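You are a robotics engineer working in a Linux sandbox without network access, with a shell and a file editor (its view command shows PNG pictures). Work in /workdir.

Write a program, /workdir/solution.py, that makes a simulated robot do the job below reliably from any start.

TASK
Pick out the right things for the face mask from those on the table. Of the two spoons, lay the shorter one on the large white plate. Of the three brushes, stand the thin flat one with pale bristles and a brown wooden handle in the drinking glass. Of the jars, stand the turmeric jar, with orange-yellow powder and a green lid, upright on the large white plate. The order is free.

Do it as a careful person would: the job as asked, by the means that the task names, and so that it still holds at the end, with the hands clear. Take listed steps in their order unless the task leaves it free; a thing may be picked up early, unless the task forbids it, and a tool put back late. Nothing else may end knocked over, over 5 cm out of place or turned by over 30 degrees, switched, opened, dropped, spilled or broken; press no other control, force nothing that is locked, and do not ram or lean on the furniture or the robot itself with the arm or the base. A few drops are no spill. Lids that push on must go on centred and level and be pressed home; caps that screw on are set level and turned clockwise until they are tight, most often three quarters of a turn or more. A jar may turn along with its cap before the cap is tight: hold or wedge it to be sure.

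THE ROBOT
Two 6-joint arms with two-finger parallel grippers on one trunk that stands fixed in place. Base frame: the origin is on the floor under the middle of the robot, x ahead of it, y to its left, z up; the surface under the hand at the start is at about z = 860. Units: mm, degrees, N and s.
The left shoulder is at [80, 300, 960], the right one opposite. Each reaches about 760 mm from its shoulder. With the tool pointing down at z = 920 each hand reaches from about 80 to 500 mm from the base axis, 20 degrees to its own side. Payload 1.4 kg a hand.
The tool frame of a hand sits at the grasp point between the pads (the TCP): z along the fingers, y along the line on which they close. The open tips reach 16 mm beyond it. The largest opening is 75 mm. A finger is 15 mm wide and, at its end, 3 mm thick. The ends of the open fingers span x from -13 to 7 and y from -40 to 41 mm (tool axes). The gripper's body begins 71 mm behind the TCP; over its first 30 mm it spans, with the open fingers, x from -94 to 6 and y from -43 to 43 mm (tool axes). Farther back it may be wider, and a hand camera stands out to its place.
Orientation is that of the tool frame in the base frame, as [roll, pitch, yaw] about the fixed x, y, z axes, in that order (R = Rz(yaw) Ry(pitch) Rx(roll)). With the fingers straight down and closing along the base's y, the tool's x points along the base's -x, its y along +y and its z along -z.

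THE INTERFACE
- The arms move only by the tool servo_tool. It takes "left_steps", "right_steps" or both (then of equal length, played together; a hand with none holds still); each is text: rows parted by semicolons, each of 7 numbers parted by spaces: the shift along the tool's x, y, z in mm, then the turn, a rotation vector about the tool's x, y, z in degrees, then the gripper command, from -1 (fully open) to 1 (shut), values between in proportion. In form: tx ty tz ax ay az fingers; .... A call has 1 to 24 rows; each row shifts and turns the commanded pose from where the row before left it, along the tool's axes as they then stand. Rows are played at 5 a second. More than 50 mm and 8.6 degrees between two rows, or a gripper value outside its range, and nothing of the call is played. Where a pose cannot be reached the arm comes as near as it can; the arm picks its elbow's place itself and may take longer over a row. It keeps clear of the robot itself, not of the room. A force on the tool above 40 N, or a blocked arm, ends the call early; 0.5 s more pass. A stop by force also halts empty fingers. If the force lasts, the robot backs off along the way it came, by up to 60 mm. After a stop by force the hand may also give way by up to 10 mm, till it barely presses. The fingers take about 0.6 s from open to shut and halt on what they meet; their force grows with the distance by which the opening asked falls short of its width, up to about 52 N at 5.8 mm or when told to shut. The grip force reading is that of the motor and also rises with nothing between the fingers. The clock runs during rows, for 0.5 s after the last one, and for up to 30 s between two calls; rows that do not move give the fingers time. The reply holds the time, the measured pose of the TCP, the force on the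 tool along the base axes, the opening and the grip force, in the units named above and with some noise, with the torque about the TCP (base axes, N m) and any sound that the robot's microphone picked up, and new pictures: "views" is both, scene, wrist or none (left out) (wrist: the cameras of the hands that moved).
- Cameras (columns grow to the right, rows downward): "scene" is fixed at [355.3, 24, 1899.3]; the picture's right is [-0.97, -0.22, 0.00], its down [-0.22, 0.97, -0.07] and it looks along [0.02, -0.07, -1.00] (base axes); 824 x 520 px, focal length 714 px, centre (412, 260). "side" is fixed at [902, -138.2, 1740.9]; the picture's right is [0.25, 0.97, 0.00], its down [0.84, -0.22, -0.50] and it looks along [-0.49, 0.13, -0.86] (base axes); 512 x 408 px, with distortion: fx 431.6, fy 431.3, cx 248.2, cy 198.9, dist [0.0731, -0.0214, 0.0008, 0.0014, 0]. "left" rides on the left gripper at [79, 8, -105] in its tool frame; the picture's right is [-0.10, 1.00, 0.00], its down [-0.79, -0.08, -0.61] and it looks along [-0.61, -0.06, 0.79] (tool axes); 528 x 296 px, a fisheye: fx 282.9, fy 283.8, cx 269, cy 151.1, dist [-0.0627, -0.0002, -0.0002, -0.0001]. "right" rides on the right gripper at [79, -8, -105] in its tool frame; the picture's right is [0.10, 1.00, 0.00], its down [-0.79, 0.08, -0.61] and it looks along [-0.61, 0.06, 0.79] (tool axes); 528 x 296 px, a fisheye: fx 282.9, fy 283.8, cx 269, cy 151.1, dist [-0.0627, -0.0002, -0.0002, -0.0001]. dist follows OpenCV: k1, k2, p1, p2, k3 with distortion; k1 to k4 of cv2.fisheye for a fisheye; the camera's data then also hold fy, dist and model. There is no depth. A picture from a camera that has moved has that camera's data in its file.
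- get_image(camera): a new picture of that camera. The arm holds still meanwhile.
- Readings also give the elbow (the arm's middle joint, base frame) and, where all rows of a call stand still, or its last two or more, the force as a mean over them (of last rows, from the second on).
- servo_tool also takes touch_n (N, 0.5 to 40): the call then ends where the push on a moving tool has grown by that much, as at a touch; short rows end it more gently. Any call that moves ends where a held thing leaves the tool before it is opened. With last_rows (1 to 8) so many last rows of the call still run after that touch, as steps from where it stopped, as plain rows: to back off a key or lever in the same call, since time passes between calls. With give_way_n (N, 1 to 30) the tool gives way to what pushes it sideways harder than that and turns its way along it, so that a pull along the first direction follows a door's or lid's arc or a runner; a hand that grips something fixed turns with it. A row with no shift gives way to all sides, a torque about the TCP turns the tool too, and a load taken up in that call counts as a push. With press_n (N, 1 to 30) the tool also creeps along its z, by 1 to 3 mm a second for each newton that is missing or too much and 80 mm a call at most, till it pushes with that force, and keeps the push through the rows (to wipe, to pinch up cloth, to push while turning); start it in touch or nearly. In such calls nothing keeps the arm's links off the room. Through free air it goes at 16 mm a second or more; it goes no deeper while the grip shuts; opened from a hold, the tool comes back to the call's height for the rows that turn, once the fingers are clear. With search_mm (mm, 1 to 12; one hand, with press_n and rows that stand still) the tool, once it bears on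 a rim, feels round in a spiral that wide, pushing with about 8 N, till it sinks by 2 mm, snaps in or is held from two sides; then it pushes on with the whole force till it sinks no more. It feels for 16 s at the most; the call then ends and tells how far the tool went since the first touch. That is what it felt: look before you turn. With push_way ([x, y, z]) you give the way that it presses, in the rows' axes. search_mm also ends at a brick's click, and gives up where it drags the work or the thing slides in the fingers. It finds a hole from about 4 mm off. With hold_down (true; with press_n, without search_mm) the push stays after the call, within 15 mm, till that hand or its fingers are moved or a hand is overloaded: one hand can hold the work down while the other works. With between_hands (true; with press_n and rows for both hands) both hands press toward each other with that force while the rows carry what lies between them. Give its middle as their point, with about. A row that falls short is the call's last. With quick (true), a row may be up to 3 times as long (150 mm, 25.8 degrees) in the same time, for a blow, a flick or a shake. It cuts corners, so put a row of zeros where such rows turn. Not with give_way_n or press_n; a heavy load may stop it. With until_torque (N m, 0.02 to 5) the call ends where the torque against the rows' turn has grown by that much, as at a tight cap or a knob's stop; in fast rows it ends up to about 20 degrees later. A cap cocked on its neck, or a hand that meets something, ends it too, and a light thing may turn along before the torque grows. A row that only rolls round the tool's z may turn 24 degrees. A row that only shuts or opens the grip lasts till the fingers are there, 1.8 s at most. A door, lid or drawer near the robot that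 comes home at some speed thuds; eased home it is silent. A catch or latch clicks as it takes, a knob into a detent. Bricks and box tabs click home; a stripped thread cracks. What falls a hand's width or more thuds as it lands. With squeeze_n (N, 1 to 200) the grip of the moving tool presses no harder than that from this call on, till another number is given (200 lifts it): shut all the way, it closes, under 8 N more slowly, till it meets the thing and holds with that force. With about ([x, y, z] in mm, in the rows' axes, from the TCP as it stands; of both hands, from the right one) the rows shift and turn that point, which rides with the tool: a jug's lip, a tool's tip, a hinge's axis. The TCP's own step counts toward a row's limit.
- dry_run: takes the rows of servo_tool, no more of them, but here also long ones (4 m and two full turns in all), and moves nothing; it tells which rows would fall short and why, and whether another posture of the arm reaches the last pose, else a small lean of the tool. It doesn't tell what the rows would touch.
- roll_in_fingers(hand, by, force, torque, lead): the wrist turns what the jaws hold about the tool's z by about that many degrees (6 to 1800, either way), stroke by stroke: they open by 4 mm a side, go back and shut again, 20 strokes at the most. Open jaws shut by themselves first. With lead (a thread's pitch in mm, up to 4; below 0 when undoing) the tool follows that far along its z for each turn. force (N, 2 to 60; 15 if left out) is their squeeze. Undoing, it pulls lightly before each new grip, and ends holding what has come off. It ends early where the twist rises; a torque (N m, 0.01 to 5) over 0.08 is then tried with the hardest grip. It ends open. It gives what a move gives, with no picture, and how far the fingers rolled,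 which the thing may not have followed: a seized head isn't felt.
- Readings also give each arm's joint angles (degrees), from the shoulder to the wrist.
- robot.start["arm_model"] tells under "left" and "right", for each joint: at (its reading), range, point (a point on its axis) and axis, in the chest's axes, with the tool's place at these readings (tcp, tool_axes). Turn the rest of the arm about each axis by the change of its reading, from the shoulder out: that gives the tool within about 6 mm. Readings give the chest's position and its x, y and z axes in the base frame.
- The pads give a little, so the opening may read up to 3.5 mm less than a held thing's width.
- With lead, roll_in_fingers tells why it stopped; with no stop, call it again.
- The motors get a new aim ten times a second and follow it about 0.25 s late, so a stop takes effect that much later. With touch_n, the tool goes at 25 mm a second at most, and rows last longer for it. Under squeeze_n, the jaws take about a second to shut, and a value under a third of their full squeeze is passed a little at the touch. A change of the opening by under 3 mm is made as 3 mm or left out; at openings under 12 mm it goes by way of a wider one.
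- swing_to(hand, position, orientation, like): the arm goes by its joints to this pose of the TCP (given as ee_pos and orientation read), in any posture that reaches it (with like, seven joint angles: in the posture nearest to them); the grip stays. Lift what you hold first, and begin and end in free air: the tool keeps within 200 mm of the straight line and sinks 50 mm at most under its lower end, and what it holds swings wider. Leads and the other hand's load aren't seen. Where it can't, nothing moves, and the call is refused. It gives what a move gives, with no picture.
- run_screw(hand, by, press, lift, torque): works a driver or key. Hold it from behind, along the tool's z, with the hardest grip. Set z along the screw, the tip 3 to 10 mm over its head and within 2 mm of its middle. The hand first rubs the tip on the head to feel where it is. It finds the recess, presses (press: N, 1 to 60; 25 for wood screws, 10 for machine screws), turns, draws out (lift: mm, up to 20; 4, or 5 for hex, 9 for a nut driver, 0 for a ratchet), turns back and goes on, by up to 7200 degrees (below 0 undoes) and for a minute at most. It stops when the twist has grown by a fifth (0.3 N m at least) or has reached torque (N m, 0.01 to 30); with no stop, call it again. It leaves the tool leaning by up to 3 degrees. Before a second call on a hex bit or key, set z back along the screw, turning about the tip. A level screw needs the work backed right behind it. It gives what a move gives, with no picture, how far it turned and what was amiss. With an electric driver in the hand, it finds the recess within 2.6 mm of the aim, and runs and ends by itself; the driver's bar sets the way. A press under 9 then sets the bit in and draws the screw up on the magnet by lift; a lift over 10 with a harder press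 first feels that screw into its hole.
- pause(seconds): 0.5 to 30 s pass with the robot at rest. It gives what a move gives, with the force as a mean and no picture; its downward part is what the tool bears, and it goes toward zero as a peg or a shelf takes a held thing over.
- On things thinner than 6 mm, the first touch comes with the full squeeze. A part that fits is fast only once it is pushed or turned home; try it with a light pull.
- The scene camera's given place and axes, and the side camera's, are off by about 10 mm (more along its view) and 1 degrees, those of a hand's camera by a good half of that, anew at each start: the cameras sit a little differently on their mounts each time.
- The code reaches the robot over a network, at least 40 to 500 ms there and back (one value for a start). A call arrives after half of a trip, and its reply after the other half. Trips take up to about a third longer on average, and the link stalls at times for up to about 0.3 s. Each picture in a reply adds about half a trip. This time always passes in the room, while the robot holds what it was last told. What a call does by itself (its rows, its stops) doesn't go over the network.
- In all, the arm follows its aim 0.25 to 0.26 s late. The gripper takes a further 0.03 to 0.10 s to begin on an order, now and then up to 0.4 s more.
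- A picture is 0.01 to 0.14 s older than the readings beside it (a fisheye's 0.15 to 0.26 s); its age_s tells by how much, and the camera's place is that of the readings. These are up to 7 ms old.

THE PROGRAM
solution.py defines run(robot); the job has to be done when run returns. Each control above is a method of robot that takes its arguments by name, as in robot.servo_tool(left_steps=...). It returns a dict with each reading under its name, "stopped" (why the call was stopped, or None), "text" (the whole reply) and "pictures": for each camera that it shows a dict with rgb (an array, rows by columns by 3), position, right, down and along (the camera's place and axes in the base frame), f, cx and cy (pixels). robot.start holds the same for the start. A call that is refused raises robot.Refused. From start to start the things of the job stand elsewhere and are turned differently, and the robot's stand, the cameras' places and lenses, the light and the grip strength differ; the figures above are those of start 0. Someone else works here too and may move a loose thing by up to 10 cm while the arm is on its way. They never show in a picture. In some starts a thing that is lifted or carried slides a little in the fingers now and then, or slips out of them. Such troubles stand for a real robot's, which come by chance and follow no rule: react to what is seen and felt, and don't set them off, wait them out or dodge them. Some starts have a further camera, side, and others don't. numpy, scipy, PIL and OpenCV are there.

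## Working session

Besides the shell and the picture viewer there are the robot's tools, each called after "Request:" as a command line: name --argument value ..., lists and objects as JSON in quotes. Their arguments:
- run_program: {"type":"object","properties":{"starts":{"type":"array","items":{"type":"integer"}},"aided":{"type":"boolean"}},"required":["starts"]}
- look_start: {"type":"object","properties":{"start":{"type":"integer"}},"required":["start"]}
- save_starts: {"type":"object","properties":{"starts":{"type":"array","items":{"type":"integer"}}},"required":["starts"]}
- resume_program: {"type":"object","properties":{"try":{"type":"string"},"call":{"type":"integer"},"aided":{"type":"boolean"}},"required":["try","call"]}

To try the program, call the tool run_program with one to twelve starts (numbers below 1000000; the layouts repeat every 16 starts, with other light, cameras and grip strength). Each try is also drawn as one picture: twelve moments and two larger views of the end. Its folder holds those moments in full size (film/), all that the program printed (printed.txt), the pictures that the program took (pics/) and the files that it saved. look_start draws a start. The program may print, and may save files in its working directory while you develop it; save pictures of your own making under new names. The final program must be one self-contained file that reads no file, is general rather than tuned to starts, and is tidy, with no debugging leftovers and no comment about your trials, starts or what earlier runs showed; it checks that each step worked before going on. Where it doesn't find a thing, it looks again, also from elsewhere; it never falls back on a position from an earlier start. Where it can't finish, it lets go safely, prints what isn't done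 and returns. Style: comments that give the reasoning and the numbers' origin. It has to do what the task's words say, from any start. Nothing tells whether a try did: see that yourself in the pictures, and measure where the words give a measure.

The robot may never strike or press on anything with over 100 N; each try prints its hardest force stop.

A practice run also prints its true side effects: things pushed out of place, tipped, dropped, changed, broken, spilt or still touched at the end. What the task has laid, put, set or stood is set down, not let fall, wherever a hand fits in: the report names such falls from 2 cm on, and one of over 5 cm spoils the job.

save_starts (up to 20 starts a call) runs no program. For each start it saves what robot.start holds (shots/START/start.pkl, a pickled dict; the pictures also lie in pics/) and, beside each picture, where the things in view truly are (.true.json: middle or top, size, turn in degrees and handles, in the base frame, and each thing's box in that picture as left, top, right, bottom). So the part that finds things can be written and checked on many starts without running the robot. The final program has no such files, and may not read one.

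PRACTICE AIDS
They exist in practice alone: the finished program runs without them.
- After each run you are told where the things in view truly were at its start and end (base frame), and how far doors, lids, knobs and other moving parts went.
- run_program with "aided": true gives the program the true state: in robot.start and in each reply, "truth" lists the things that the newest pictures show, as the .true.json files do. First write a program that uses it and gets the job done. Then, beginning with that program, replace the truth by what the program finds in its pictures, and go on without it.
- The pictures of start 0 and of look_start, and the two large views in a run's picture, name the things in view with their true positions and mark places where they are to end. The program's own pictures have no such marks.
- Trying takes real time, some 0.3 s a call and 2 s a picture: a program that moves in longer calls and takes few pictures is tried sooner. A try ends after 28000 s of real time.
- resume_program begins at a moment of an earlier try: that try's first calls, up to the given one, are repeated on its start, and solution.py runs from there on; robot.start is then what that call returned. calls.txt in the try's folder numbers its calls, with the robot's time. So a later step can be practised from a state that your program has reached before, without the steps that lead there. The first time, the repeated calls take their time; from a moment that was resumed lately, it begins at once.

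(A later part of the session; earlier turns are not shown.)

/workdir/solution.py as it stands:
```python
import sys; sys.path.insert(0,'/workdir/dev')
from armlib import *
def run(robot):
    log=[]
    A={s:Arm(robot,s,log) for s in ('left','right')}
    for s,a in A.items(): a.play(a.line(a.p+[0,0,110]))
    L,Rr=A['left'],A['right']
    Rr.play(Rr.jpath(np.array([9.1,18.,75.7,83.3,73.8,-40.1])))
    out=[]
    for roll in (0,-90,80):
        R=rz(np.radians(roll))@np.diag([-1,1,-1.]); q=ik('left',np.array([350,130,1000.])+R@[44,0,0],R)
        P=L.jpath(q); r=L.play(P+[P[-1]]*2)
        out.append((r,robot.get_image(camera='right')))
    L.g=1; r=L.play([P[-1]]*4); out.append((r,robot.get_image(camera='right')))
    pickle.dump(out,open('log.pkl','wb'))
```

View /workdir/dev/out/a.png

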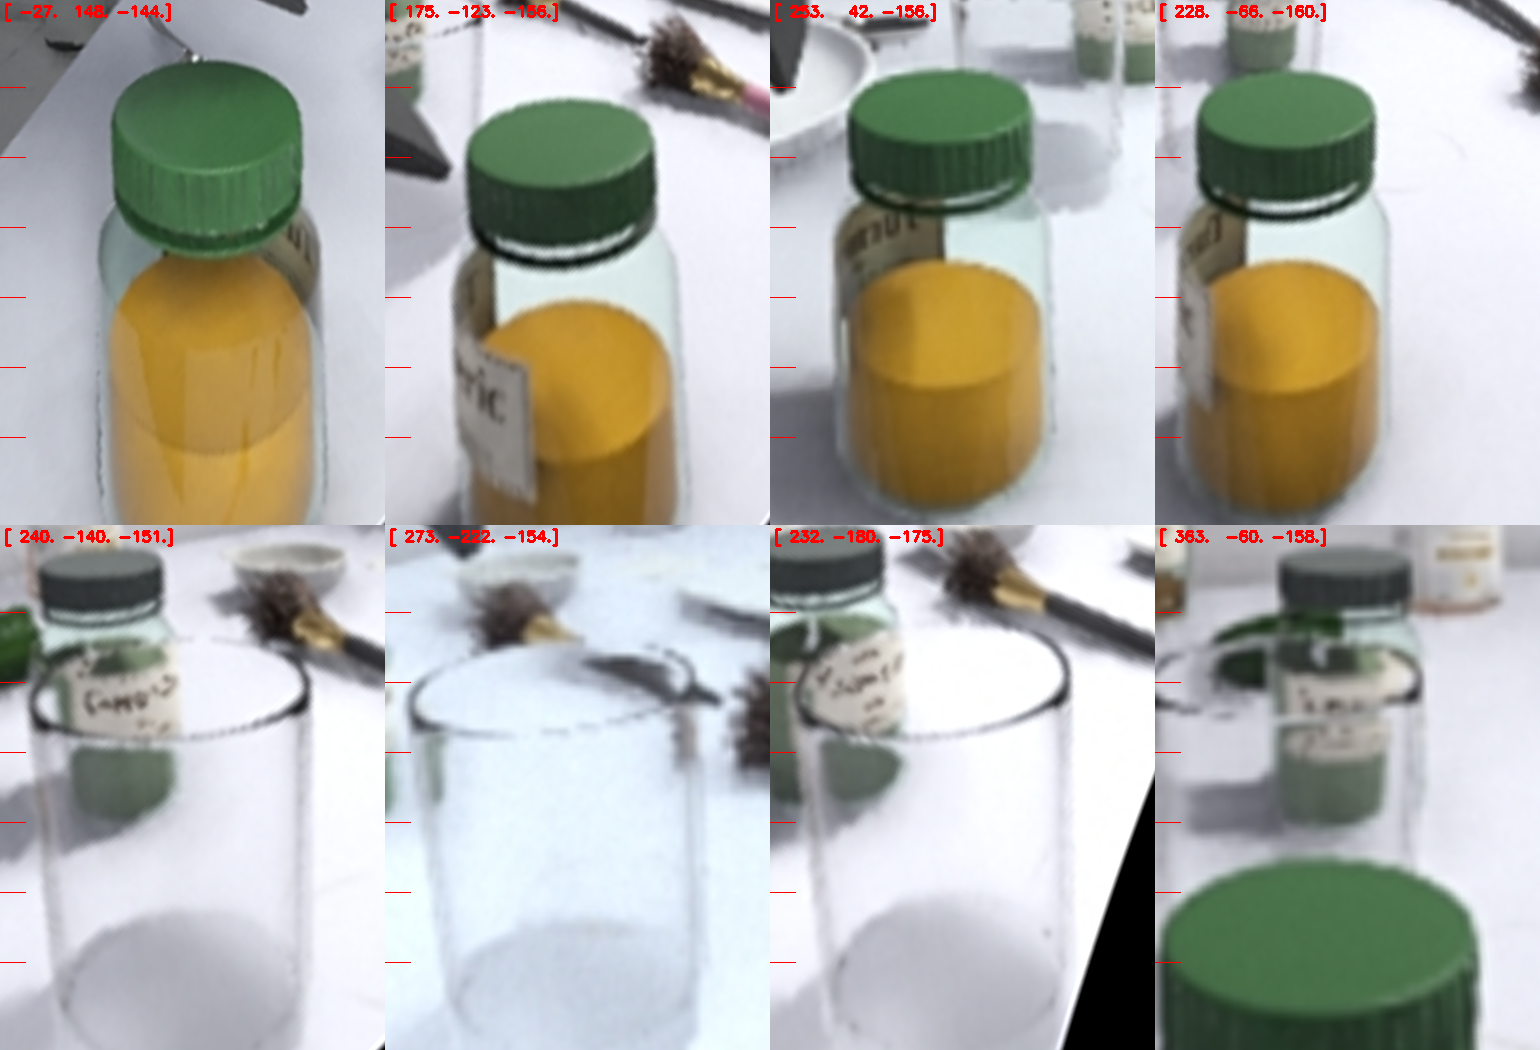

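```bash
mkdir -p /workdir/dev/src; cd /workdir/dev/src
cat > 00_head.py <<'E'
"""Lay the teaspoon and stand the turmeric jar on the plate; stand the mask brush in the glass.

The fixed camera maps the table. A planner picks, for each thing, the hand and the grasp with
which both ends of the carry are in reach. The hand's own camera then guides the grasp, since
the arm's readings are off by some degrees, and things are set down by touch.
Units are mm, degrees and N. A pose is a 4 x 4 matrix in the base frame.
"""
import copy

import cv2
import numpy as np
from scipy.spatial.transform import Rotation

# ------------------------------------------------------------------------------ the things
TABLE = 860.0
# Sizes as measured on the things. A thing's origin is on the table under its middle; the x
# axis of the spoon and the brush runs from the handle to the head.
PLATE_RADIUS, PLATE_RIM, PLATE_FLAT, PLATE_FLOOR = 111.5, 22.0, 97.0, 6.0
GLASS_RADIUS, GLASS_RIM, GLASS_FLOOR = 38.8, 92.0, 12.0
JAR_RADIUS, JAR_TOP, LID_RADIUS, LID_HEIGHT = 31.0, 96.0, 26.5, 15.0
BRUSH_TIP = np.array([-80.5, 0.0, 4.0])
UP = np.array([0.0, 0.0, 1.0])


class Setback(Exception):
    """A step did not work. The job is taken up again from a new look at the table."""


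# -------------------------------------------------------------------------------- geometry
def turn(axis, degrees):
    """Poses that turn about the x (0), y (1) or z (2) axis, one for each angle given."""
    a = np.radians(degrees)
    i, j = (axis + 1) % 3, (axis + 2) % 3
    T = np.zeros(np.shape(a) + (4, 4)) + np.eye(4)
    T[..., i, i] = T[..., j, j] = np.cos(a)
    T[..., j, i], T[..., i, j] = np.sin(a), -np.sin(a)
    return T


def shift(x, y=None, z=None):
    """Poses that only shift, from vectors or from their three parts."""
    v = np.asarray(x, float) if y is None else np.stack(np.broadcast_arrays(x, y, z), -1)
    T = np.zeros(v.shape[:-1] + (4, 4)) + np.eye(4)
    T[..., :3, 3] = v
    return T


def twist(degrees):
    """The pose that turns by a rotation vector."""
    T = np.eye(4)
    T[:3, :3] = Rotation.from_rotvec(degrees, degrees=True).as_matrix()
    return T


def rotation_of(T):
    return Rotation.from_matrix(T[..., :3, :3]).as_rotvec(degrees=True)


def yaw_of(T):
    return np.degrees(np.arctan2(T[..., 1, 0], T[..., 0, 0]))


def carry(T, points):
    """Points given in the frames T, in the frame that T is given in."""
    return np.asarray(points, float) @ np.swapaxes(T[..., :3, :3], -1, -2) + (
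        T[..., None, :3, 3] if np.ndim(points) > 1 else T[..., :3, 3])


def norm(v):
    return np.linalg.norm(v, axis=-1)


def unit(v):
    return v / (norm(v)[..., None] + 1e-9)


def grid(*axes):
    """Every combination of the values given, as one flat array for each axis."""
    return [a.ravel() for a in np.meshgrid(*axes, indexing="ij")]


inv = np.linalg.inv

E
cat > 10_arm.py <<'E'
# --------------------------------------------------------------------------- arm kinematics
# Link lengths and joint ranges are those of robot.start["arm_model"]. Joints here: swing,
# shoulder, elbow, wrist pitch, wrist yaw (0 when straight) and roll, alike for both arms.
BASE = {"left": np.array([60.0, 300.0, 960.0]), "right": np.array([60.0, -300.0, 960.0])}
SHOULDER_AHEAD, UPPER_ARM, FOREARM, ELBOW_CRANK, WRIST_LINK = 20.0, 264.0, 252.3, 13.75, 74.0
WRIST_TO_TCP = np.array([44.0, 0.0, 166.3])
JOINT_LOW = np.array([-148.0, -88.0, 2.0, -88.0, -88.0, -118.0])
JOINT_HIGH = np.array([148.0, 118.0, 175.0, 88.0, 88.0, 118.0])
DOWN = np.diag([-1.0, 1.0, -1.0, 1.0])      # fingers down, the camera on the -x side
FINGERTIP = np.array([1.0, 0.0, 16.0])
FULL_OPENING = 75.0


def forward(side, q):
    """Tool poses for joint angles."""
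    swing, shoulder, elbow, pitch, yaw, roll = np.moveaxis(q, -1, 0)
    return (shift(BASE[side]) @ turn(2, swing) @ shift(SHOULDER_AHEAD, 0, 0)
            @ turn(1, shoulder) @ shift(0, 0, UPPER_ARM)
            @ turn(1, elbow - ELBOW_CRANK) @ shift(0, 0, FOREARM)
            @ turn(1, pitch + ELBOW_CRANK) @ shift(0, 0, WRIST_LINK)
            @ turn(0, -yaw) @ turn(2, roll) @ shift(WRIST_TO_TCP))


def inverse(side, T):
    """Elbow-up joint angles for tool poses, and the slack: about how many mm each pose may
    move before it is out of reach. A degree to a joint's end counts as 3 mm, and the last
    5 mm of the stretch, where the elbow turns ever faster, are not used."""
    wrist = carry(T, -WRIST_TO_TCP) - BASE[side]
    swing = np.degrees(np.arctan2(wrist[..., 1], wrist[..., 0]))
    local = turn(2, -swing) @ T
    yaw = np.degrees(np.arcsin(np.clip(local[..., 1, 2], -1, 1)))
    pitch = np.arctan2(local[..., 0, 2], local[..., 2, 2]) % (2 * np.pi)
    roll = yaw_of(turn(0, yaw) @ turn(1, -np.degrees(pitch)) @ local)
    out = norm(wrist[..., :2]) - SHOULDER_AHEAD - WRIST_LINK * np.sin(pitch)
    up = wrist[..., 2] - WRIST_LINK * np.cos(pitch)
    span = np.hypot(out, up)
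    bend = np.arccos(np.clip((span ** 2 - UPPER_ARM ** 2 - FOREARM ** 2)
                             / (2 * UPPER_ARM * FOREARM), -1, 1))
    shoulder = np.degrees(np.arctan2(out, up) - np.arctan2(
        FOREARM * np.sin(bend), UPPER_ARM + FOREARM * np.cos(bend)))
    elbow = np.degrees(bend) + ELBOW_CRANK
    q = np.stack([swing, shoulder, elbow, np.degrees(pitch) - shoulder - elbow, yaw, roll], -1)
    to_ends = np.minimum(q - JOINT_LOW, JOINT_HIGH - q).min(-1)
    return q, np.minimum(UPPER_ARM + FOREARM - 5 - span, 3 * to_ends)


def slack_of(side, T):
    return inverse(side, T)[1]


# -------------------------------------------------------------------------------- clearance
def hand_balls(opening):
    """Balls (x, y, z, radius in tool axes) that cover the hand, taken from pictures of it.
    The first four cover the ends of the fingers."""
    finger = [(0, 2, 10, 6), (-4, 4, -5, 10), (-8, 6, -22, 15), (-14, 9, -42, 20),
              (-10, 12, -62, 19), (-45, 12, -64, 18), (-78, 12, -74, 17)]
    balls = [(x, s * (opening / 2 + y), z, r) for x, y, z, r in finger for s in (1, -1)]
    balls += [(x, y, -88, 20) for x in (-10, -44, -78) for y in (-27, 27)]       # the body
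    balls += [(-44, 0, -125, 34), (-44, 0, -165, 36), (-44, 0, -205, 55)]        # the wrist
    balls += [(15, 0, -125, 12), (45, 0, -122, 12), (88, 0, -117, 23)]           # the camera
    return np.array(balls, float)


def _ring(radius, z, size):
    return [(radius * np.cos(a), radius * np.sin(a), z, size) for a in np.arange(8) * np.pi / 4]


BALLS = {
    "jar": np.array(_ring(22, 10, 10) + [(0, 0, 32, 32), (0, 0, 64, 32)]),
    "spoon": np.array([(x, 0, 6, 6) for x in range(-64, 25, 15)] + [(63, 0, 7, 7)]
                      + [(x, y, 7, 7) for x in (37, 52) for y in (-8, 8)], float),
    "brush": np.array([(x, 0, 5, 5) for x in range(-76, 40, 14)]
                      + [(x, y, 5, 5) for x in (48, 62, 76) for y in (-6, 6)], float),
}


def posts_of(name, T):
    """A thing as upright obstacles: x, y, ring radius (0 when solid), half thickness, top."""
    x, y, z = T[:3, 3]
    if name == "plate":
        return np.array([[x, y, (PLATE_RADIUS + PLATE_FLAT) / 2,
                          (PLATE_RADIUS - PLATE_FLAT) / 2, z + PLATE_RIM]])
    if name == "glass":
        return np.array([[x, y, GLASS_RADIUS, 2.0, z + GLASS_RIM]])
    if name == "jar" and T[2, 2] > 0.7:
        return np.array([[x, y, 0.0, JAR_RADIUS, z + JAR_TOP]])
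    centres, radii = carry(T, BALLS[name][:, :3]), BALLS[name][:, 3]
    return np.column_stack([centres[:, :2], 0 * radii, radii, centres[:, 2] + radii])


def gap_to_posts(T, balls, posts):
    """The least distance between the balls, placed at each of the poses T, and the posts."""
    centres = carry(T, balls[:, :3]).astype(np.float32)
    least = np.full(centres.shape[:-1], 200, np.float32)
    low, high = centres.reshape(-1, 3).min(0) - 100, centres.reshape(-1, 3).max(0) + 100
    for x, y, ring, half, top in posts.astype(np.float32):
        size = ring + half
        if low[0] - size < x < high[0] + size and low[1] - size < y < high[1] + size:
            beside = np.abs(np.hypot(centres[..., 0] - x, centres[..., 1] - y) - ring) - half
            above = centres[..., 2] - top
            least = np.minimum(least, np.where((beside > 0) & (above > 0),
                                               np.hypot(beside, above), np.maximum(beside, above)))
    return (least - balls[:, 3]).min(-1)


def gap_to_table(T, balls):
    return (carry(T, balls[:, :3])[..., 2] - balls[:, 3]).min(-1) - TABLE


def hand_gap(T, opening, posts):
    """Room round the hand. The fingers are meant to come down to the table; the rest is not,
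    and it also stays off the robot's own shelf, which ends at x = 170, below the shoulders."""
    balls = hand_balls(opening)
    centres = carry(T, balls[:, :3])
    shelf = (np.maximum(centres[..., 0] - 170, centres[..., 2] - 960) - balls[:, 3]).min(-1)
    return np.minimum(np.minimum(gap_to_posts(T, balls, posts), shelf),
                      gap_to_table(T, balls[8:]))

E
cat > 30_plan.py <<'E'
# --------------------------------------------------------------------------------- planning
# Where the fingers take each flat thing, along its x: the spoon on the handle by its centre of
# mass, the brush at the head end of the wood, which is above the rim once it is in the glass.
GRIP_AT = {"spoon": 3.0, "brush": 17.0}
OPEN_TO = {"spoon": 42.0, "brush": 42.0, "jar": FULL_OPENING}
HELD_AT = {"spoon": 6.0, "brush": 9.0, "jar": 2 * JAR_RADIUS}
HOVER = 36.0        # lifts a thing over the plate's rim even if the arm sags by a centimetre


def risk(*margins):
    """What thin margins (mm) cost: 1 at none, a third of it for each 9 mm more, and much
    more where one is used up. A plan is sound below 1."""
    return sum(np.exp(-np.clip(m, -40, 200) / 8) for m in margins)


def grasps_of(name, T):
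    """Tool poses in the thing's frame, with a small cost for the less sure ones. The fingers
    always close level; the tool leans in the plane between them, which is what lets it reach
    the plate and the glass."""
    if name == "jar":
        # At 48 mm the pads lie on the straight wall, above the centre of mass; holding
        # higher gives the camera room to lean further.
        height, yaw, lean = grid([48.0, 56.0], np.arange(0, 360, 10.0), np.arange(10, 64, 4.0))
        return (shift(0, 0, height) @ turn(2, yaw) @ turn(1, -lean) @ DOWN,
                0.004 * (height - 48) + 0.02 * ((lean - 38) / 20) ** 2)
    yaw, lean = grid([0.0, 180.0], np.arange(-20, 46, 5.0))
    # Leaning, the pads meet the handle 5 mm above the table, a little behind their tips.
    return (shift(GRIP_AT[name], 0, 0) @ turn(2, yaw) @ shift(5 * np.tan(np.radians(lean)), 0, 0)
            @ turn(1, -lean) @ DOWN @ shift(-FINGERTIP), 0.05 * (lean / 35) ** 2)


def near_pose(name, T):
    """Where the hand takes its close look before it goes in to the grasp T."""
    return T @ shift(0, 0, -55) if name == "jar" else shift(0, 0, 40) @ T


def pick_risk(side, name, T, posts):
    """The risk of the grasps T: reach and room on the way in, at the thing and lifted."""
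    near, lifted = near_pose(name, T), shift(0, 0, HOVER) @ T
    slack = np.minimum.reduce([slack_of(side, P) for P in (T, near, lifted)])
    total = risk(slack)
    ok = slack > -10
    if ok.any():
        total[ok] += risk(np.minimum.reduce(
            [hand_gap(P[ok], OPEN_TO[name], posts) for P in (T, (T + near) / 2, near)]))
    return total


def gap_to_spoon(points, spoon):
    """How far points on the plate are from spoons at the given poses."""
    local = carry(inv(spoon), points)
    handle = np.hypot(local[..., 0] - np.clip(local[..., 0], -65, 30), local[..., 1]) - 5
    return np.minimum(handle, np.hypot(local[..., 0] - np.clip(local[..., 0], 38, 55),
                                       local[..., 1]) - 15)


class Places:
    """Poses to set a thing down in, the poses from which it is lowered to them, their cost."""

    def __init__(self, rest, above, cost):
        keep = cost < 1
        self.rest, self.above, self.cost = rest[keep], above[keep], cost[keep]


def spots_on_plate(world, step):
    x, y = grid(*[np.arange(-64, 65, step)] * 2)
    inside = np.hypot(x, y) < 65
    return world.things["plate"][:3, 3] + np.column_stack([x, y, 0 * x + PLATE_FLOOR])[inside]


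def jar_places(world):
    spots = spots_on_plate(world, 8.0)
    cost = risk(PLATE_FLAT - JAR_RADIUS + 4 - norm((spots - world.things["plate"][:3, 3])[:, :2]))
    if world.on_plate("spoon"):
        cost += risk(gap_to_spoon(spots, world.things["spoon"]) - JAR_RADIUS)
    i, yaw = grid(np.arange(len(spots)), np.arange(0, 360, 10.0))
    rest = shift(spots[i]) @ turn(2, yaw)
    return Places(rest, shift(0, 0, HOVER) @ rest, cost[i])


def jar_spot_risks(world):
    """Spots on the plate, and for each the least risk of standing the jar there, by reach."""
    places = jar_places(world)
    grasps, costs = grasps_of("jar", np.eye(4))
    same_yaw = np.abs(grasps[:, 1, 1] - 1) < 1e-6
    least = np.min([risk(slack_of(side, places.above @ G)) + cost
                    + risk(gap_to_table(G + shift(0, 0, TABLE) - np.eye(4), hand_balls(62)[8:]))
                    for side in BASE for G, cost in
                    zip(grasps[same_yaw][8::3], costs[same_yaw][8::3])], 0) + places.cost
    spots, which = np.unique(places.rest[:, :3, 3], axis=0, return_inverse=True)
    risks = np.full(len(spots), np.inf)
    np.minimum.at(risks, which.ravel(), least)
    return spots, risks


def spoon_places(world):
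    spots = spots_on_plate(world, 10.0)
    i, yaw = grid(np.arange(len(spots)), np.arange(0, 360, 12.0))
    flat = shift(spots[i]) @ turn(2, yaw)
    outline = carry(flat, [[-70, 0, 0], [66, 0, 0], [50, 12, 0], [50, -12, 0]])
    # An end that comes to lie on the rim's slope is still on the plate, hence the 10 mm.
    cost = risk(PLATE_FLAT + 10 - norm(outline[..., :2] - world.things["plate"][:2, 3]).max(-1))
    if world.on_plate("jar"):
        cost += risk(gap_to_spoon(world.things["jar"][None, :3, 3], flat)[:, 0] - JAR_RADIUS)
    else:       # leave the jar a spot that can be reached
        spots, risks = jar_spot_risks(world)
        cost += np.minimum((risk(gap_to_spoon(spots, flat) - JAR_RADIUS) + risks).min(-1), 0.8)
    # Rolled a little about its handle, the spoon settles by a few mm when let go.
    i, roll = grid(np.flatnonzero(cost < 1), [-30.0, -15.0, 0.0, 15.0, 30.0])
    rest = flat[i] @ shift(0, 0, 7) @ turn(0, roll) @ shift(0, 0, -7)
    return Places(rest, shift(0, 0, HOVER) @ rest, cost[i] + 0.08 * (roll / 30) ** 2)


def brush_places(world):
    """Handle down. The tip goes in through the middle of the rim, and ends as far to one side
    as the shaft then is to the other, so that both keep off the wall."""
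    heading, lean, spin = grid(np.arange(0, 360, 15.0), np.arange(6, 31, 4.0),
                               np.arange(0, 360, 12.0))
    run = (GLASS_RIM - GLASS_FLOOR) * np.tan(np.radians(lean))
    glass = shift(world.things["glass"][:3, 3]) @ turn(2, heading)
    stood = turn(1, lean - 90) @ turn(0, spin) @ shift(-BRUSH_TIP)
    # It is to topple away from the fingers or sideways, not into the hand: cost by spin.
    return Places(glass @ shift(-run / 2, 0, GLASS_FLOOR) @ stood,
                  glass @ shift(0, 0, GLASS_RIM + 22) @ stood,
                  0.5 * risk(31 - run / 2) + 0.03 * (1 - np.cos(np.radians(spin)))
                  + 0.02 * ((lean - 20) / 10) ** 2)


GOAL_PLACES = {"spoon": spoon_places, "jar": jar_places, "brush": brush_places}


def best_place(side, name, grasp, places, posts):
    """The least risky of the places for a thing held with this grasp: (risk, index)."""
    if not len(places.cost):
        return np.inf, None
    total = places.cost + risk(slack_of(side, places.above @ grasp))
    best = (np.inf, None)
    # Room only adds to the risk, so it is looked at from the most promising place on.
    for batch in np.array_split(np.argsort(total), 1 + len(total) // 150):
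        if total[batch[0]] >= min(best[0], 1):
            break
        rest, above = places.rest[batch] @ grasp, places.above[batch] @ grasp
        opening = min(HELD_AT[name] + 22, FULL_OPENING)
        whole = total[batch] + risk(slack_of(side, rest), np.minimum(
            hand_gap(rest, opening, posts), hand_gap(above, opening, posts)) + 4)
        if whole.min() < best[0]:
            best = (whole.min(), batch[whole.argmin()])
    return best


class Plan:
    """Which hand takes a thing how (grasp: the tool in the thing's frame), and where to."""

    def __init__(self, cost, name, side, grasp, places_of):
        self.cost, self.name, self.side, self.grasp = cost, name, side, grasp
        self.places_of = places_of


def direct_plan(world, name):
    """The best single carry that takes the thing to its goal, or None."""
    T, posts, places = world.things[name], world.posts(but=name), GOAL_PLACES[name](world)
    grasps, costs = grasps_of(name, T)
    best = None
    for side in BASE:
        picks, placed = costs + pick_risk(side, name, T @ grasps, posts), {}
        for i in np.argsort(picks):
            if picks[i] >= (best.cost if best else 1):
                break
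            # The jar is round: grasps that differ only in heading have the same places.
            key = tuple(grasps[i, 2].round(3)) if name == "jar" else i
            if key not in placed:
                placed[key] = best_place(side, name, grasps[i], places, posts)[0]
            if picks[i] + placed[key] < (best.cost if best else 1):
                best = Plan(picks[i] + placed[key], name, side, grasps[i], GOAL_PLACES[name])
    return best


def staging_places(world, name):
    """Free places on the table from which one more carry takes the thing to its goal."""
    posts, goals = world.posts(but=name), GOAL_PLACES[name](world)
    x, y, yaw = grid(np.arange(330, 620, 25.0), np.arange(-480, 481, 30.0),
                     np.arange(0, 360, 360.0 if name == "jar" else 15.0))
    rest = shift(x, y, TABLE) @ turn(2, yaw)
    free = world.room(carry(rest, BALLS[name][:, :3])).min(-1)
    rest, free = rest[free > 25], free[free > 25]
    if not len(rest):
        return Places(rest, rest, free)
    # The brush may roll a little, and a short carry is a safe one.
    cost = (risk(free - 15, gap_to_posts(rest, BALLS[name], posts) - 10)
            + norm((rest - world.things[name])[:, :2, 3]) / 4000)
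    rest, cost = rest[cost < 0.5], cost[cost < 0.5]
    onward = np.full(len(rest), np.inf)
    for side in BASE:
        placed = {}
        for i, (grasp, grasp_cost) in enumerate(zip(*grasps_of(name, np.eye(4)))):
            key = tuple(grasp[2].round(3)) if name == "jar" else i
            if key not in placed:
                placed[key] = grasp_cost + best_place(side, name, grasp, goals, posts)[0]
            if placed[key] < 1 and len(rest):
                onward = np.minimum(onward, placed[key] + pick_risk(side, name, rest @ grasp, posts))
    return Places(rest, shift(0, 0, HOVER) @ rest, cost + onward)


def staged_plan(world, name):
    """The best carry to a place on the table that suits the hand better, or None. The wrist
    rolls only 118 degrees each way, so a brush that points the wrong way is turned first."""
    T, posts, places = world.things[name], world.posts(but=name), staging_places(world, name)
    grasps, costs = grasps_of(name, T)
    best = None
    for side in BASE:
        picks = costs + pick_risk(side, name, T @ grasps, posts)
        for i in np.argsort(picks)[:12]:
            if picks[i] < (best.cost if best else 1):
                cost = picks[i] + best_place(side, name, grasps[i], places, posts)[0]
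                if cost < (best.cost if best else 1):
                    best = Plan(cost, name, side, grasps[i], lambda w: staging_places(w, name))
    return best


def choose_plan(world, name):
    """A second grasp has risks of its own, so it has to be better by a fair amount."""
    plan = direct_plan(world, name)
    if plan is None or plan.cost > 0.45:
        staged = staged_plan(world, name)
        if staged and (plan is None or staged.cost + 0.3 < plan.cost):
            return staged
    return plan


def find_route(side, start, end, opening, world, posts, load=None, wanted=35.0):
    """Joint angles, from pose to pose, of a way that keeps the hand and its load (name, grasp)
    clear: straight in the joints, or through one or two points beside or above that line. A
    load is kept low and over the table, so that a slip does no harm."""
    ends = inverse(side, np.array([start, end]))[0]
    line = forward(side, ends[0] + np.array([0.2, 0.5, 0.8])[:, None] * (ends[1] - ends[0]))
    out, up, both = grid(np.arange(-150, 91, 30.0), [0.0, 20, 45, 75, 110, 150], [0, 1])
    radial = unit((line[:, :3, 3] - BASE[side]) * [1, 1, 0])
    vias, slack = inverse(side, shift(out[:, None, None] * radial + up[:, None, None] * UP) @ line)
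    # One point in the middle, or two near the ends.
    vias = np.where(both[:, None, None], vias[:, [0, 2]], vias[:, [1, 1]])
    ok = np.where(both, slack[:, [0, 2]].min(-1), slack[:, 1]) > 0
    straight = ends[0] + np.array([1 / 3, 2 / 3])[:, None] * (ends[1] - ends[0])
    knots = np.array([[ends[0], *via, ends[1]] for via in [straight, *vias[ok]]])
    share = np.linspace(0, 1, 13)[1:, None]
    ways = np.concatenate([knots[:, :1]] + [
        knots[:, k, None] + share * (knots[:, k + 1, None] - knots[:, k, None])
        for k in range(3)], 1)
    T = forward(side, ways)
    gap = np.minimum(hand_gap(T, opening, posts), gap_to_table(T, hand_balls(opening)) + 10)
    steps = norm(np.diff(T[..., :3, 3], axis=1))
    cost = steps.sum(-1) / 2500
    if load:
        thing, balls = T @ inv(load[1]), BALLS[load[0]]
        height = gap_to_table(thing, balls)
        gap = np.minimum.reduce([gap, gap_to_posts(thing, balls, posts) + 8, height + 10])
        cost += (height[:, 1:] * steps).sum(-1) / (steps.sum(-1) + 1) / 400
        cost += 0.3 * risk(world.table_under(thing[..., :3, 3])).max(-1)
    # The ends are given; only what is tighter than they are tells against a way.
    travelled = np.concatenate([0 * steps[:, :1], np.cumsum(steps, -1)], -1)
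    fair = np.minimum.reduce([gap[:, :1] + 0.15 * travelled, np.full_like(gap, wanted),
                              gap[:, -1:] + 0.15 * (travelled[:, -1:] - travelled)])
    cost += np.expm1(np.maximum(fair - gap, 0).max(-1) / 12) / 4
    best = cost.argmin()
    if gap[best].min() < min(0, gap[best, 0], gap[best, -1]) - 2:
        raise Setback("no clear way for the arm")
    return knots[best]

E
cat > ../build.py <<'E'
import sys,glob,os
d=os.path.dirname(os.path.abspath(__file__))
s='\n'.join(open(f).read() for f in sorted(glob.glob(d+'/src/*.py'))).rstrip()+'\n'
open(d+'/sol.py','w').write(s)
if 'lib' not in sys.argv:
    for h in sys.argv[1:]: s+='\n\n'+open(f'{d}/hook_{h}.py').read()
    open(d+'/../solution.py','w').write(s)
E
cat > ../truthworld.py <<'E'
import json,glob,pickle
from sol import *
NAMES={'mask brush':'brush','teaspoon':'spoon','turmeric jar':'jar','tumbler':'glass','plate':'plate'}
class TW:
    def __init__(s,truth):
        s.things={}; s.clutter=[]
        for t in truth:
            if t['name'] in NAMES: s.things[NAMES[t['name']]]=shift(*t['centre'][:2],t['foot_top_z'][0] if t['foot_top_z'][0]>862 else 860)@turn(2,t['yaw'])
            if t['name']=='small glass bowl': b=np.array(t['centre'][:2])
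        s.edge=b[0]-350
        s.clutter=np.array([[*(b+[60,-500]),0,31,956]]+[[*(b+[-120+k,-650]),0,r,860+2*r] for k,r in ((-80,6),(-60,6),(-40,7),(-20,7),(0,7),(20,8),(45,12),(70,16))]+[[*(b+[100,-280+k]),0,8,875] for k in range(-90,91,15)]+[[*b,0,50,909]])
    def posts(s,but=None): return np.concatenate([s.clutter]+[posts_of(n,T) for n,T in s.things.items() if n!=but])
    def on_plate(s,n): return n in s.things and norm((s.things[n]-s.things['plate'])[:2,3])<85
    def table_under(s,p): return p[...,0]-s.edge
    def room(s,p): return np.minimum(p[...,0]-s.edge, norm(p[...,:2]-s.things['plate'][:2,3])-111)
def load(i):
    th={}
    for f in glob.glob(f'/workdir/shots/{i}/pics/*.true.json'):
        for t in json.load(open(f))['things']:
            if 'centre' in t: th[(t['name'],tuple(t['centre']))]=t
    return list(th.values())
E
cd ..; python3 build.py lib; cat > tplan.py <<'E'
from truthworld import *; import time
def desc(G): return f"flip{int(G[1,1]<0)} lean{np.degrees(np.arcsin(-G[2,0])):.0f}"
for i in range(16):
    w=TW(load(i)); out=f'{i:2d} '
    for name in ('spoon','jar','brush','brush'):
        t=time.time(); p=choose_plan(w,name)
        if p is None: out+=f'| {name} NONE '; break
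        pl=p.places_of(w); r,k=best_place(p.side,name,p.grasp,pl,w.posts(but=name)); st=p.places_of is not GOAL_PLACES[name]
        G=w.things[name]@p.grasp; Tp=pl.rest[k]@p.grasp
        out+=f"| {name}{'*' if st else ''} {p.side[0]} {p.cost:.2f}/{r:.2f} l{np.degrees(np.arcsin(-p.grasp[2,0])):.0f} r{inverse(p.side,G)[0][5]:.0f} t{np.degrees(np.arccos(-Tp[2,2])):.0f} {time.time()-t:.0f}s "
        w.things[name]=pl.rest[k]
        if name=='brush' and not st: break
    print(out,flush=True)
E
python3 tplan.py
```

```text
 0 | spoon l 0.21/0.16 l30 r5 t41 0s | jar l 0.08/0.06 l46 r-3 t46 0s | brush r 0.11/0.10 l-5 r90 t75 0s 
 1 | spoon NONE 
 2 | spoon l 0.57/0.45 l40 r81 t48 1s | jar l 0.22/0.19 l50 r3 t50 0s | brush* r 0.12/0.12 l10 r43 t10 1s | brush r 0.11/0.10 l-5 r96 t75 0s 
 3 | spoon l 0.52/0.40 l40 r40 t48 1s | jar l 0.18/0.11 l54 r-1 t54 0s | brush* r 0.14/0.12 l20 r-5 t20 2s | brush r 0.11/0.10 l-5 r99 t75 0s 
 4 | spoon l 0.40/0.34 l35 r76 t45 0s | jar l 0.21/0.20 l46 r-4 t46 0s | brush r 0.12/0.10 l-10 r-106 t70 0s 
 5 | spoon l 0.11/0.07 l30 r87 t30 0s | jar l 0.06/0.06 l42 r0 t42 0s | brush r 0.36/0.17 l10 r21 t82 0s 
 6 | spoon l 0.36/0.24 l40 r-6 t48 0s | jar r 0.14/0.11 l50 r-47 t50 0s | brush r 0.13/0.10 l-5 r7 t75 0s 
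 7 | spoon l 0.29/0.23 l35 r75 t45 0s | jar l 0.11/0.10 l46 r-19 t46 0s | brush NONE 
 8 | spoon l 0.37/0.31 l35 r90 t45 0s | jar l 0.14/0.11 l50 r-2 t50 0s | brush* r 0.20/0.15 l30 r-56 t30 1s | brush r 0.12/0.11 l-5 r-67 t75 0s 
 9 | spoon NONE 
10 | spoon l 0.56/0.49 l35 r30 t45 1s | jar r 0.35/0.22 l58 r25 t58 0s | brush r 0.25/0.17 l10 r-47 t82 0s 
11 | spoon l 0.23/0.19 l30 r-83 t41 0s | jar l 0.07/0.07 l46 r-9 t46 0s | brush r 0.12/0.10 l-5 r-26 t75 0s 
12 | spoon l 0.30/0.24 l35 r59 t45 0s | jar l 0.12/0.11 l46 r-0 t46 0s | brush r 0.20/0.12 l-0 r-1 t76 0s 
13 | spoon l 0.53/0.41 l40 r77 t48 1s | jar l 0.21/0.18 l50 r-1 t50 0s | brush* r 0.12/0.11 l5 r-8 t5 2s | brush r 0.11/0.10 l-5 r97 t75 0s 
14 | spoon l 0.27/0.20 l35 r-96 t45 0s | jar l 0.12/0.10 l46 r-5 t46 0s | brush r 0.12/0.10 l-5 r-34 t75 0s 
15 | spoon l 0.80/0.67 l40 r-92 t48 1s | jar l 0.51/0.38 l58 r-21 t58 1s | brush* r 0.14/0.14 l10 r16 t10 1s | brush r 0.12/0.12 l-5 r96 t75 0s 
```

```bash
cd /workdir/dev; python3 - <<'E'
import re
p='src/10_arm.py'; s=open(p).read()
old=s[s.index("    wrist = carry(T, -WRIST_TO_TCP) - BASE[side]"):s.index("    out = norm(wrist")]
new='''    wrist = carry(T, -WRIST_TO_TCP) - BASE[side]
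    swing = np.arctan2(wrist[..., 1], wrist[..., 0])
    cos, sin = np.cos(swing)[..., None], np.sin(swing)[..., None]
    # How far each tool axis points outward in the arm's plane, and across that plane.
    outward = cos * T[..., 0, :3] + sin * T[..., 1, :3]
    across = cos * T[..., 1, :3] - sin * T[..., 0, :3]
    yaw = np.arcsin(np.clip(across[..., 2], -1, 1))
    pitch = np.arctan2(outward[..., 2], T[..., 2, 2]) % (2 * np.pi)
    roll = np.arctan2(across[..., 0], across[..., 1])
'''
s=s.replace(old,new)
old=s[s.index("    shoulder = np.degrees(np.arctan2(out, up)"):s.index("    to_ends =")]
new='''    shoulder = np.arctan2(out, up) - np.arctan2(FOREARM * np.sin(bend),
                                                UPPER_ARM + FOREARM * np.cos(bend))
    elbow = bend + np.radians(ELBOW_CRANK)
    q = np.degrees(np.stack([swing, shoulder, elbow, pitch - shoulder - elbow, yaw, roll], -1))
'''
s=s.replace(old,new); open(p,'w').write(s)

p='src/30_plan.py'; s=open(p).read()
old=s[s.index("def grasps_of"):s.index("def near_pose")]
new='''def grasps_of(name, anywhere=False):
    """Tool poses in the thing's frame, with a small cost for the less sure ones. The tool
    leans in the plane between the fingers, which is what lets it reach the plate and the
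    glass. A flat thing far out may also be taken with a slight cant, or, if it is only to be
    brought nearer, anywhere along its handle."""
    if name == "jar":
        # At 48 mm the pads lie on the straight wall, above the centre of mass; holding
        # higher gives the camera room to lean further.
        height, yaw, lean = grid([48.0, 56.0], np.arange(0, 360, 10.0), np.arange(10, 64, 4.0))
        return (shift(0, 0, height) @ turn(2, yaw) @ turn(1, -lean) @ DOWN,
                0.004 * (height - 48) + 0.02 * ((lean - 38) / 20) ** 2)
    at, yaw, lean, cant = grid(GRIP_AT[name] - np.array([0, 25, 50] if anywhere else [0]),
                               [0.0, 180.0], np.arange(-15, 46, 5.0),
                               [-16.0, -8.0, 0.0, 8.0, 16.0] if anywhere else [0.0])
    # Leaning, the pads meet the handle 5 mm above the table, a little behind their tips.
    return (shift(at, 0, 0) @ turn(2, yaw) @ shift(5 * np.tan(np.radians(lean)), 0, 0)
            @ turn(0, cant) @ turn(1, -lean) @ DOWN @ shift(-FINGERTIP),
            0.06 * (lean / 35) ** 2 + 0.3 * (cant / 16) ** 2 + 0.002 * (GRIP_AT[name] - at))


'''
s=s.replace(old,new)
s=s.replace('grasps_of("jar", np.eye(4))','grasps_of("jar")').replace('grasps_of(name, np.eye(4))','grasps_of(name)')
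s=s.replace('''    grasps, costs = grasps_of(name, T)
    best = None
    for side in BASE:
        picks, placed''','''    grasps, costs = grasps_of(name)
    best = None
    for side in BASE:
        picks, placed''').replace('grasps_of(name, T)','grasps_of(name, anywhere=True)')
s=s.replace("HOVER = 36.0        # lifts a thing over the plate's rim even if the arm sags by a centimetre",
"# A thing is lifted, and brought in, so high that it clears the plate's rim (16 mm over its\n# floor) if the arm sags by a centimetre, and a little nearer the robot, which eases the reach.\nHOVER = shift(-12, 0, 34)")
s=s.replace("shift(0, 0, HOVER) @","HOVER @")
s=s.replace('''    i, roll = grid(np.flatnonzero(cost < 1), [-30.0, -15.0, 0.0, 15.0, 30.0])
    rest = flat[i] @ shift(0, 0, 7) @ turn(0, roll) @ shift(0, 0, -7)
    return Places(rest, HOVER @ rest, cost[i] + 0.08 * (roll / 30) ** 2)''','''    i, roll = grid(np.flatnonzero(cost < 0.8), np.arange(-45, 46, 15.0))
    rest = flat[i] @ shift(0, 0, 7 + np.abs(roll) / 10) @ turn(0, roll) @ shift(0, 0, -7)
    return Places(rest, HOVER @ rest, cost[i] + 0.12 * (roll / 45) ** 2)''')
s=s.replace('''    return T @ shift(0, 0, -55) if name == "jar" else shift(0, 0, 40) @ T''','''    return T @ shift(0, 0, -55) if name == "jar" else shift(-12, 0, 40) @ T''')
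open(p,'w').write(s)
E
python3 build.py lib; python3 tplan.py
```

```text
 0 | spoon l 0.17/0.17 l-5 r4 t30 0s | jar l 0.10/0.09 l46 r-3 t46 0s | brush r 0.11/0.10 l-5 r90 t75 0s 
 1 | spoon l 0.53/0.46 l35 r27 t55 1s | jar l 0.30/0.23 l54 r21 t54 0s | brush* r 0.18/0.14 l25 r31 t25 2s | brush r 0.11/0.10 l-5 r105 t75 0s 
 2 | spoon l 0.34/0.31 l25 r75 t50 0s | jar l 0.17/0.16 l46 r3 t46 0s | brush* r 0.12/0.12 l10 r43 t10 1s | brush r 0.11/0.10 l-5 r96 t75 0s 
 3 | spoon l 0.35/0.30 l30 r41 t52 0s | jar l 0.15/0.12 l50 r-1 t50 0s | brush* r 0.15/0.12 l15 r-5 t15 1s | brush r 0.11/0.10 l-5 r99 t75 0s 
 4 | spoon l 0.23/0.23 l10 r67 t46 0s | jar l 0.12/0.11 l46 r5 t46 0s | brush r 0.12/0.10 l-10 r-106 t70 0s 
 5 | spoon l 0.10/0.09 l10 r-98 t18 0s | jar l 0.07/0.07 l42 r0 t42 0s | brush r 0.36/0.17 l10 r21 t82 0s 
 6 | spoon l 0.24/0.23 l10 r-6 t46 0s | jar r 0.14/0.13 l46 r-47 t46 0s | brush r 0.13/0.10 l-5 r7 t75 0s 
 7 | spoon l 0.20/0.20 l10 r65 t46 0s | jar l 0.07/0.06 l42 r-1 t42 0s | brush* r 0.55/0.20 l40 r50 t41 3s | brush r 0.11/0.10 l-5 r-57 t75 0s 
 8 | spoon l 0.23/0.22 l10 r78 t46 0s | jar l 0.13/0.12 l46 r-2 t46 0s | brush r 0.46/0.28 l15 r-54 t83 1s 
 9 | spoon l 0.60/0.53 l35 r39 t55 1s | jar l 0.40/0.33 l54 r2 t54 0s | brush r 0.11/0.11 l-5 r82 t75 0s 
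10 | spoon l 0.37/0.33 l30 r31 t52 0s | jar r 0.15/0.12 l50 r27 t50 0s | brush r 0.25/0.17 l10 r-47 t82 0s 
11 | spoon l 0.18/0.18 l-5 r-65 t30 0s | jar l 0.09/0.09 l42 r-28 t42 0s | brush r 0.11/0.10 l-5 r-26 t75 0s 
12 | spoon l 0.21/0.21 l10 r51 t46 0s | jar l 0.07/0.07 l42 r-0 t42 0s | brush r 0.20/0.10 l-5 r-1 t75 0s 
13 | spoon l 0.33/0.29 l25 r72 t50 0s | jar l 0.17/0.16 l46 r-1 t46 0s | brush* r 0.12/0.11 l-0 r-7 t0 2s | brush r 0.11/0.10 l-5 r97 t75 0s 
14 | spoon l 0.20/0.19 l10 r-84 t46 0s | jar l 0.08/0.06 l46 r-5 t46 0s | brush r 0.11/0.10 l-5 r-34 t75 0s 
15 | spoon l 0.44/0.37 l35 r-89 t55 0s | jar l 0.21/0.18 l50 r-15 t50 0s | brush* r 0.14/0.13 l10 r16 t10 1s | brush r 0.12/0.12 l-5 r96 t75 0s 
```

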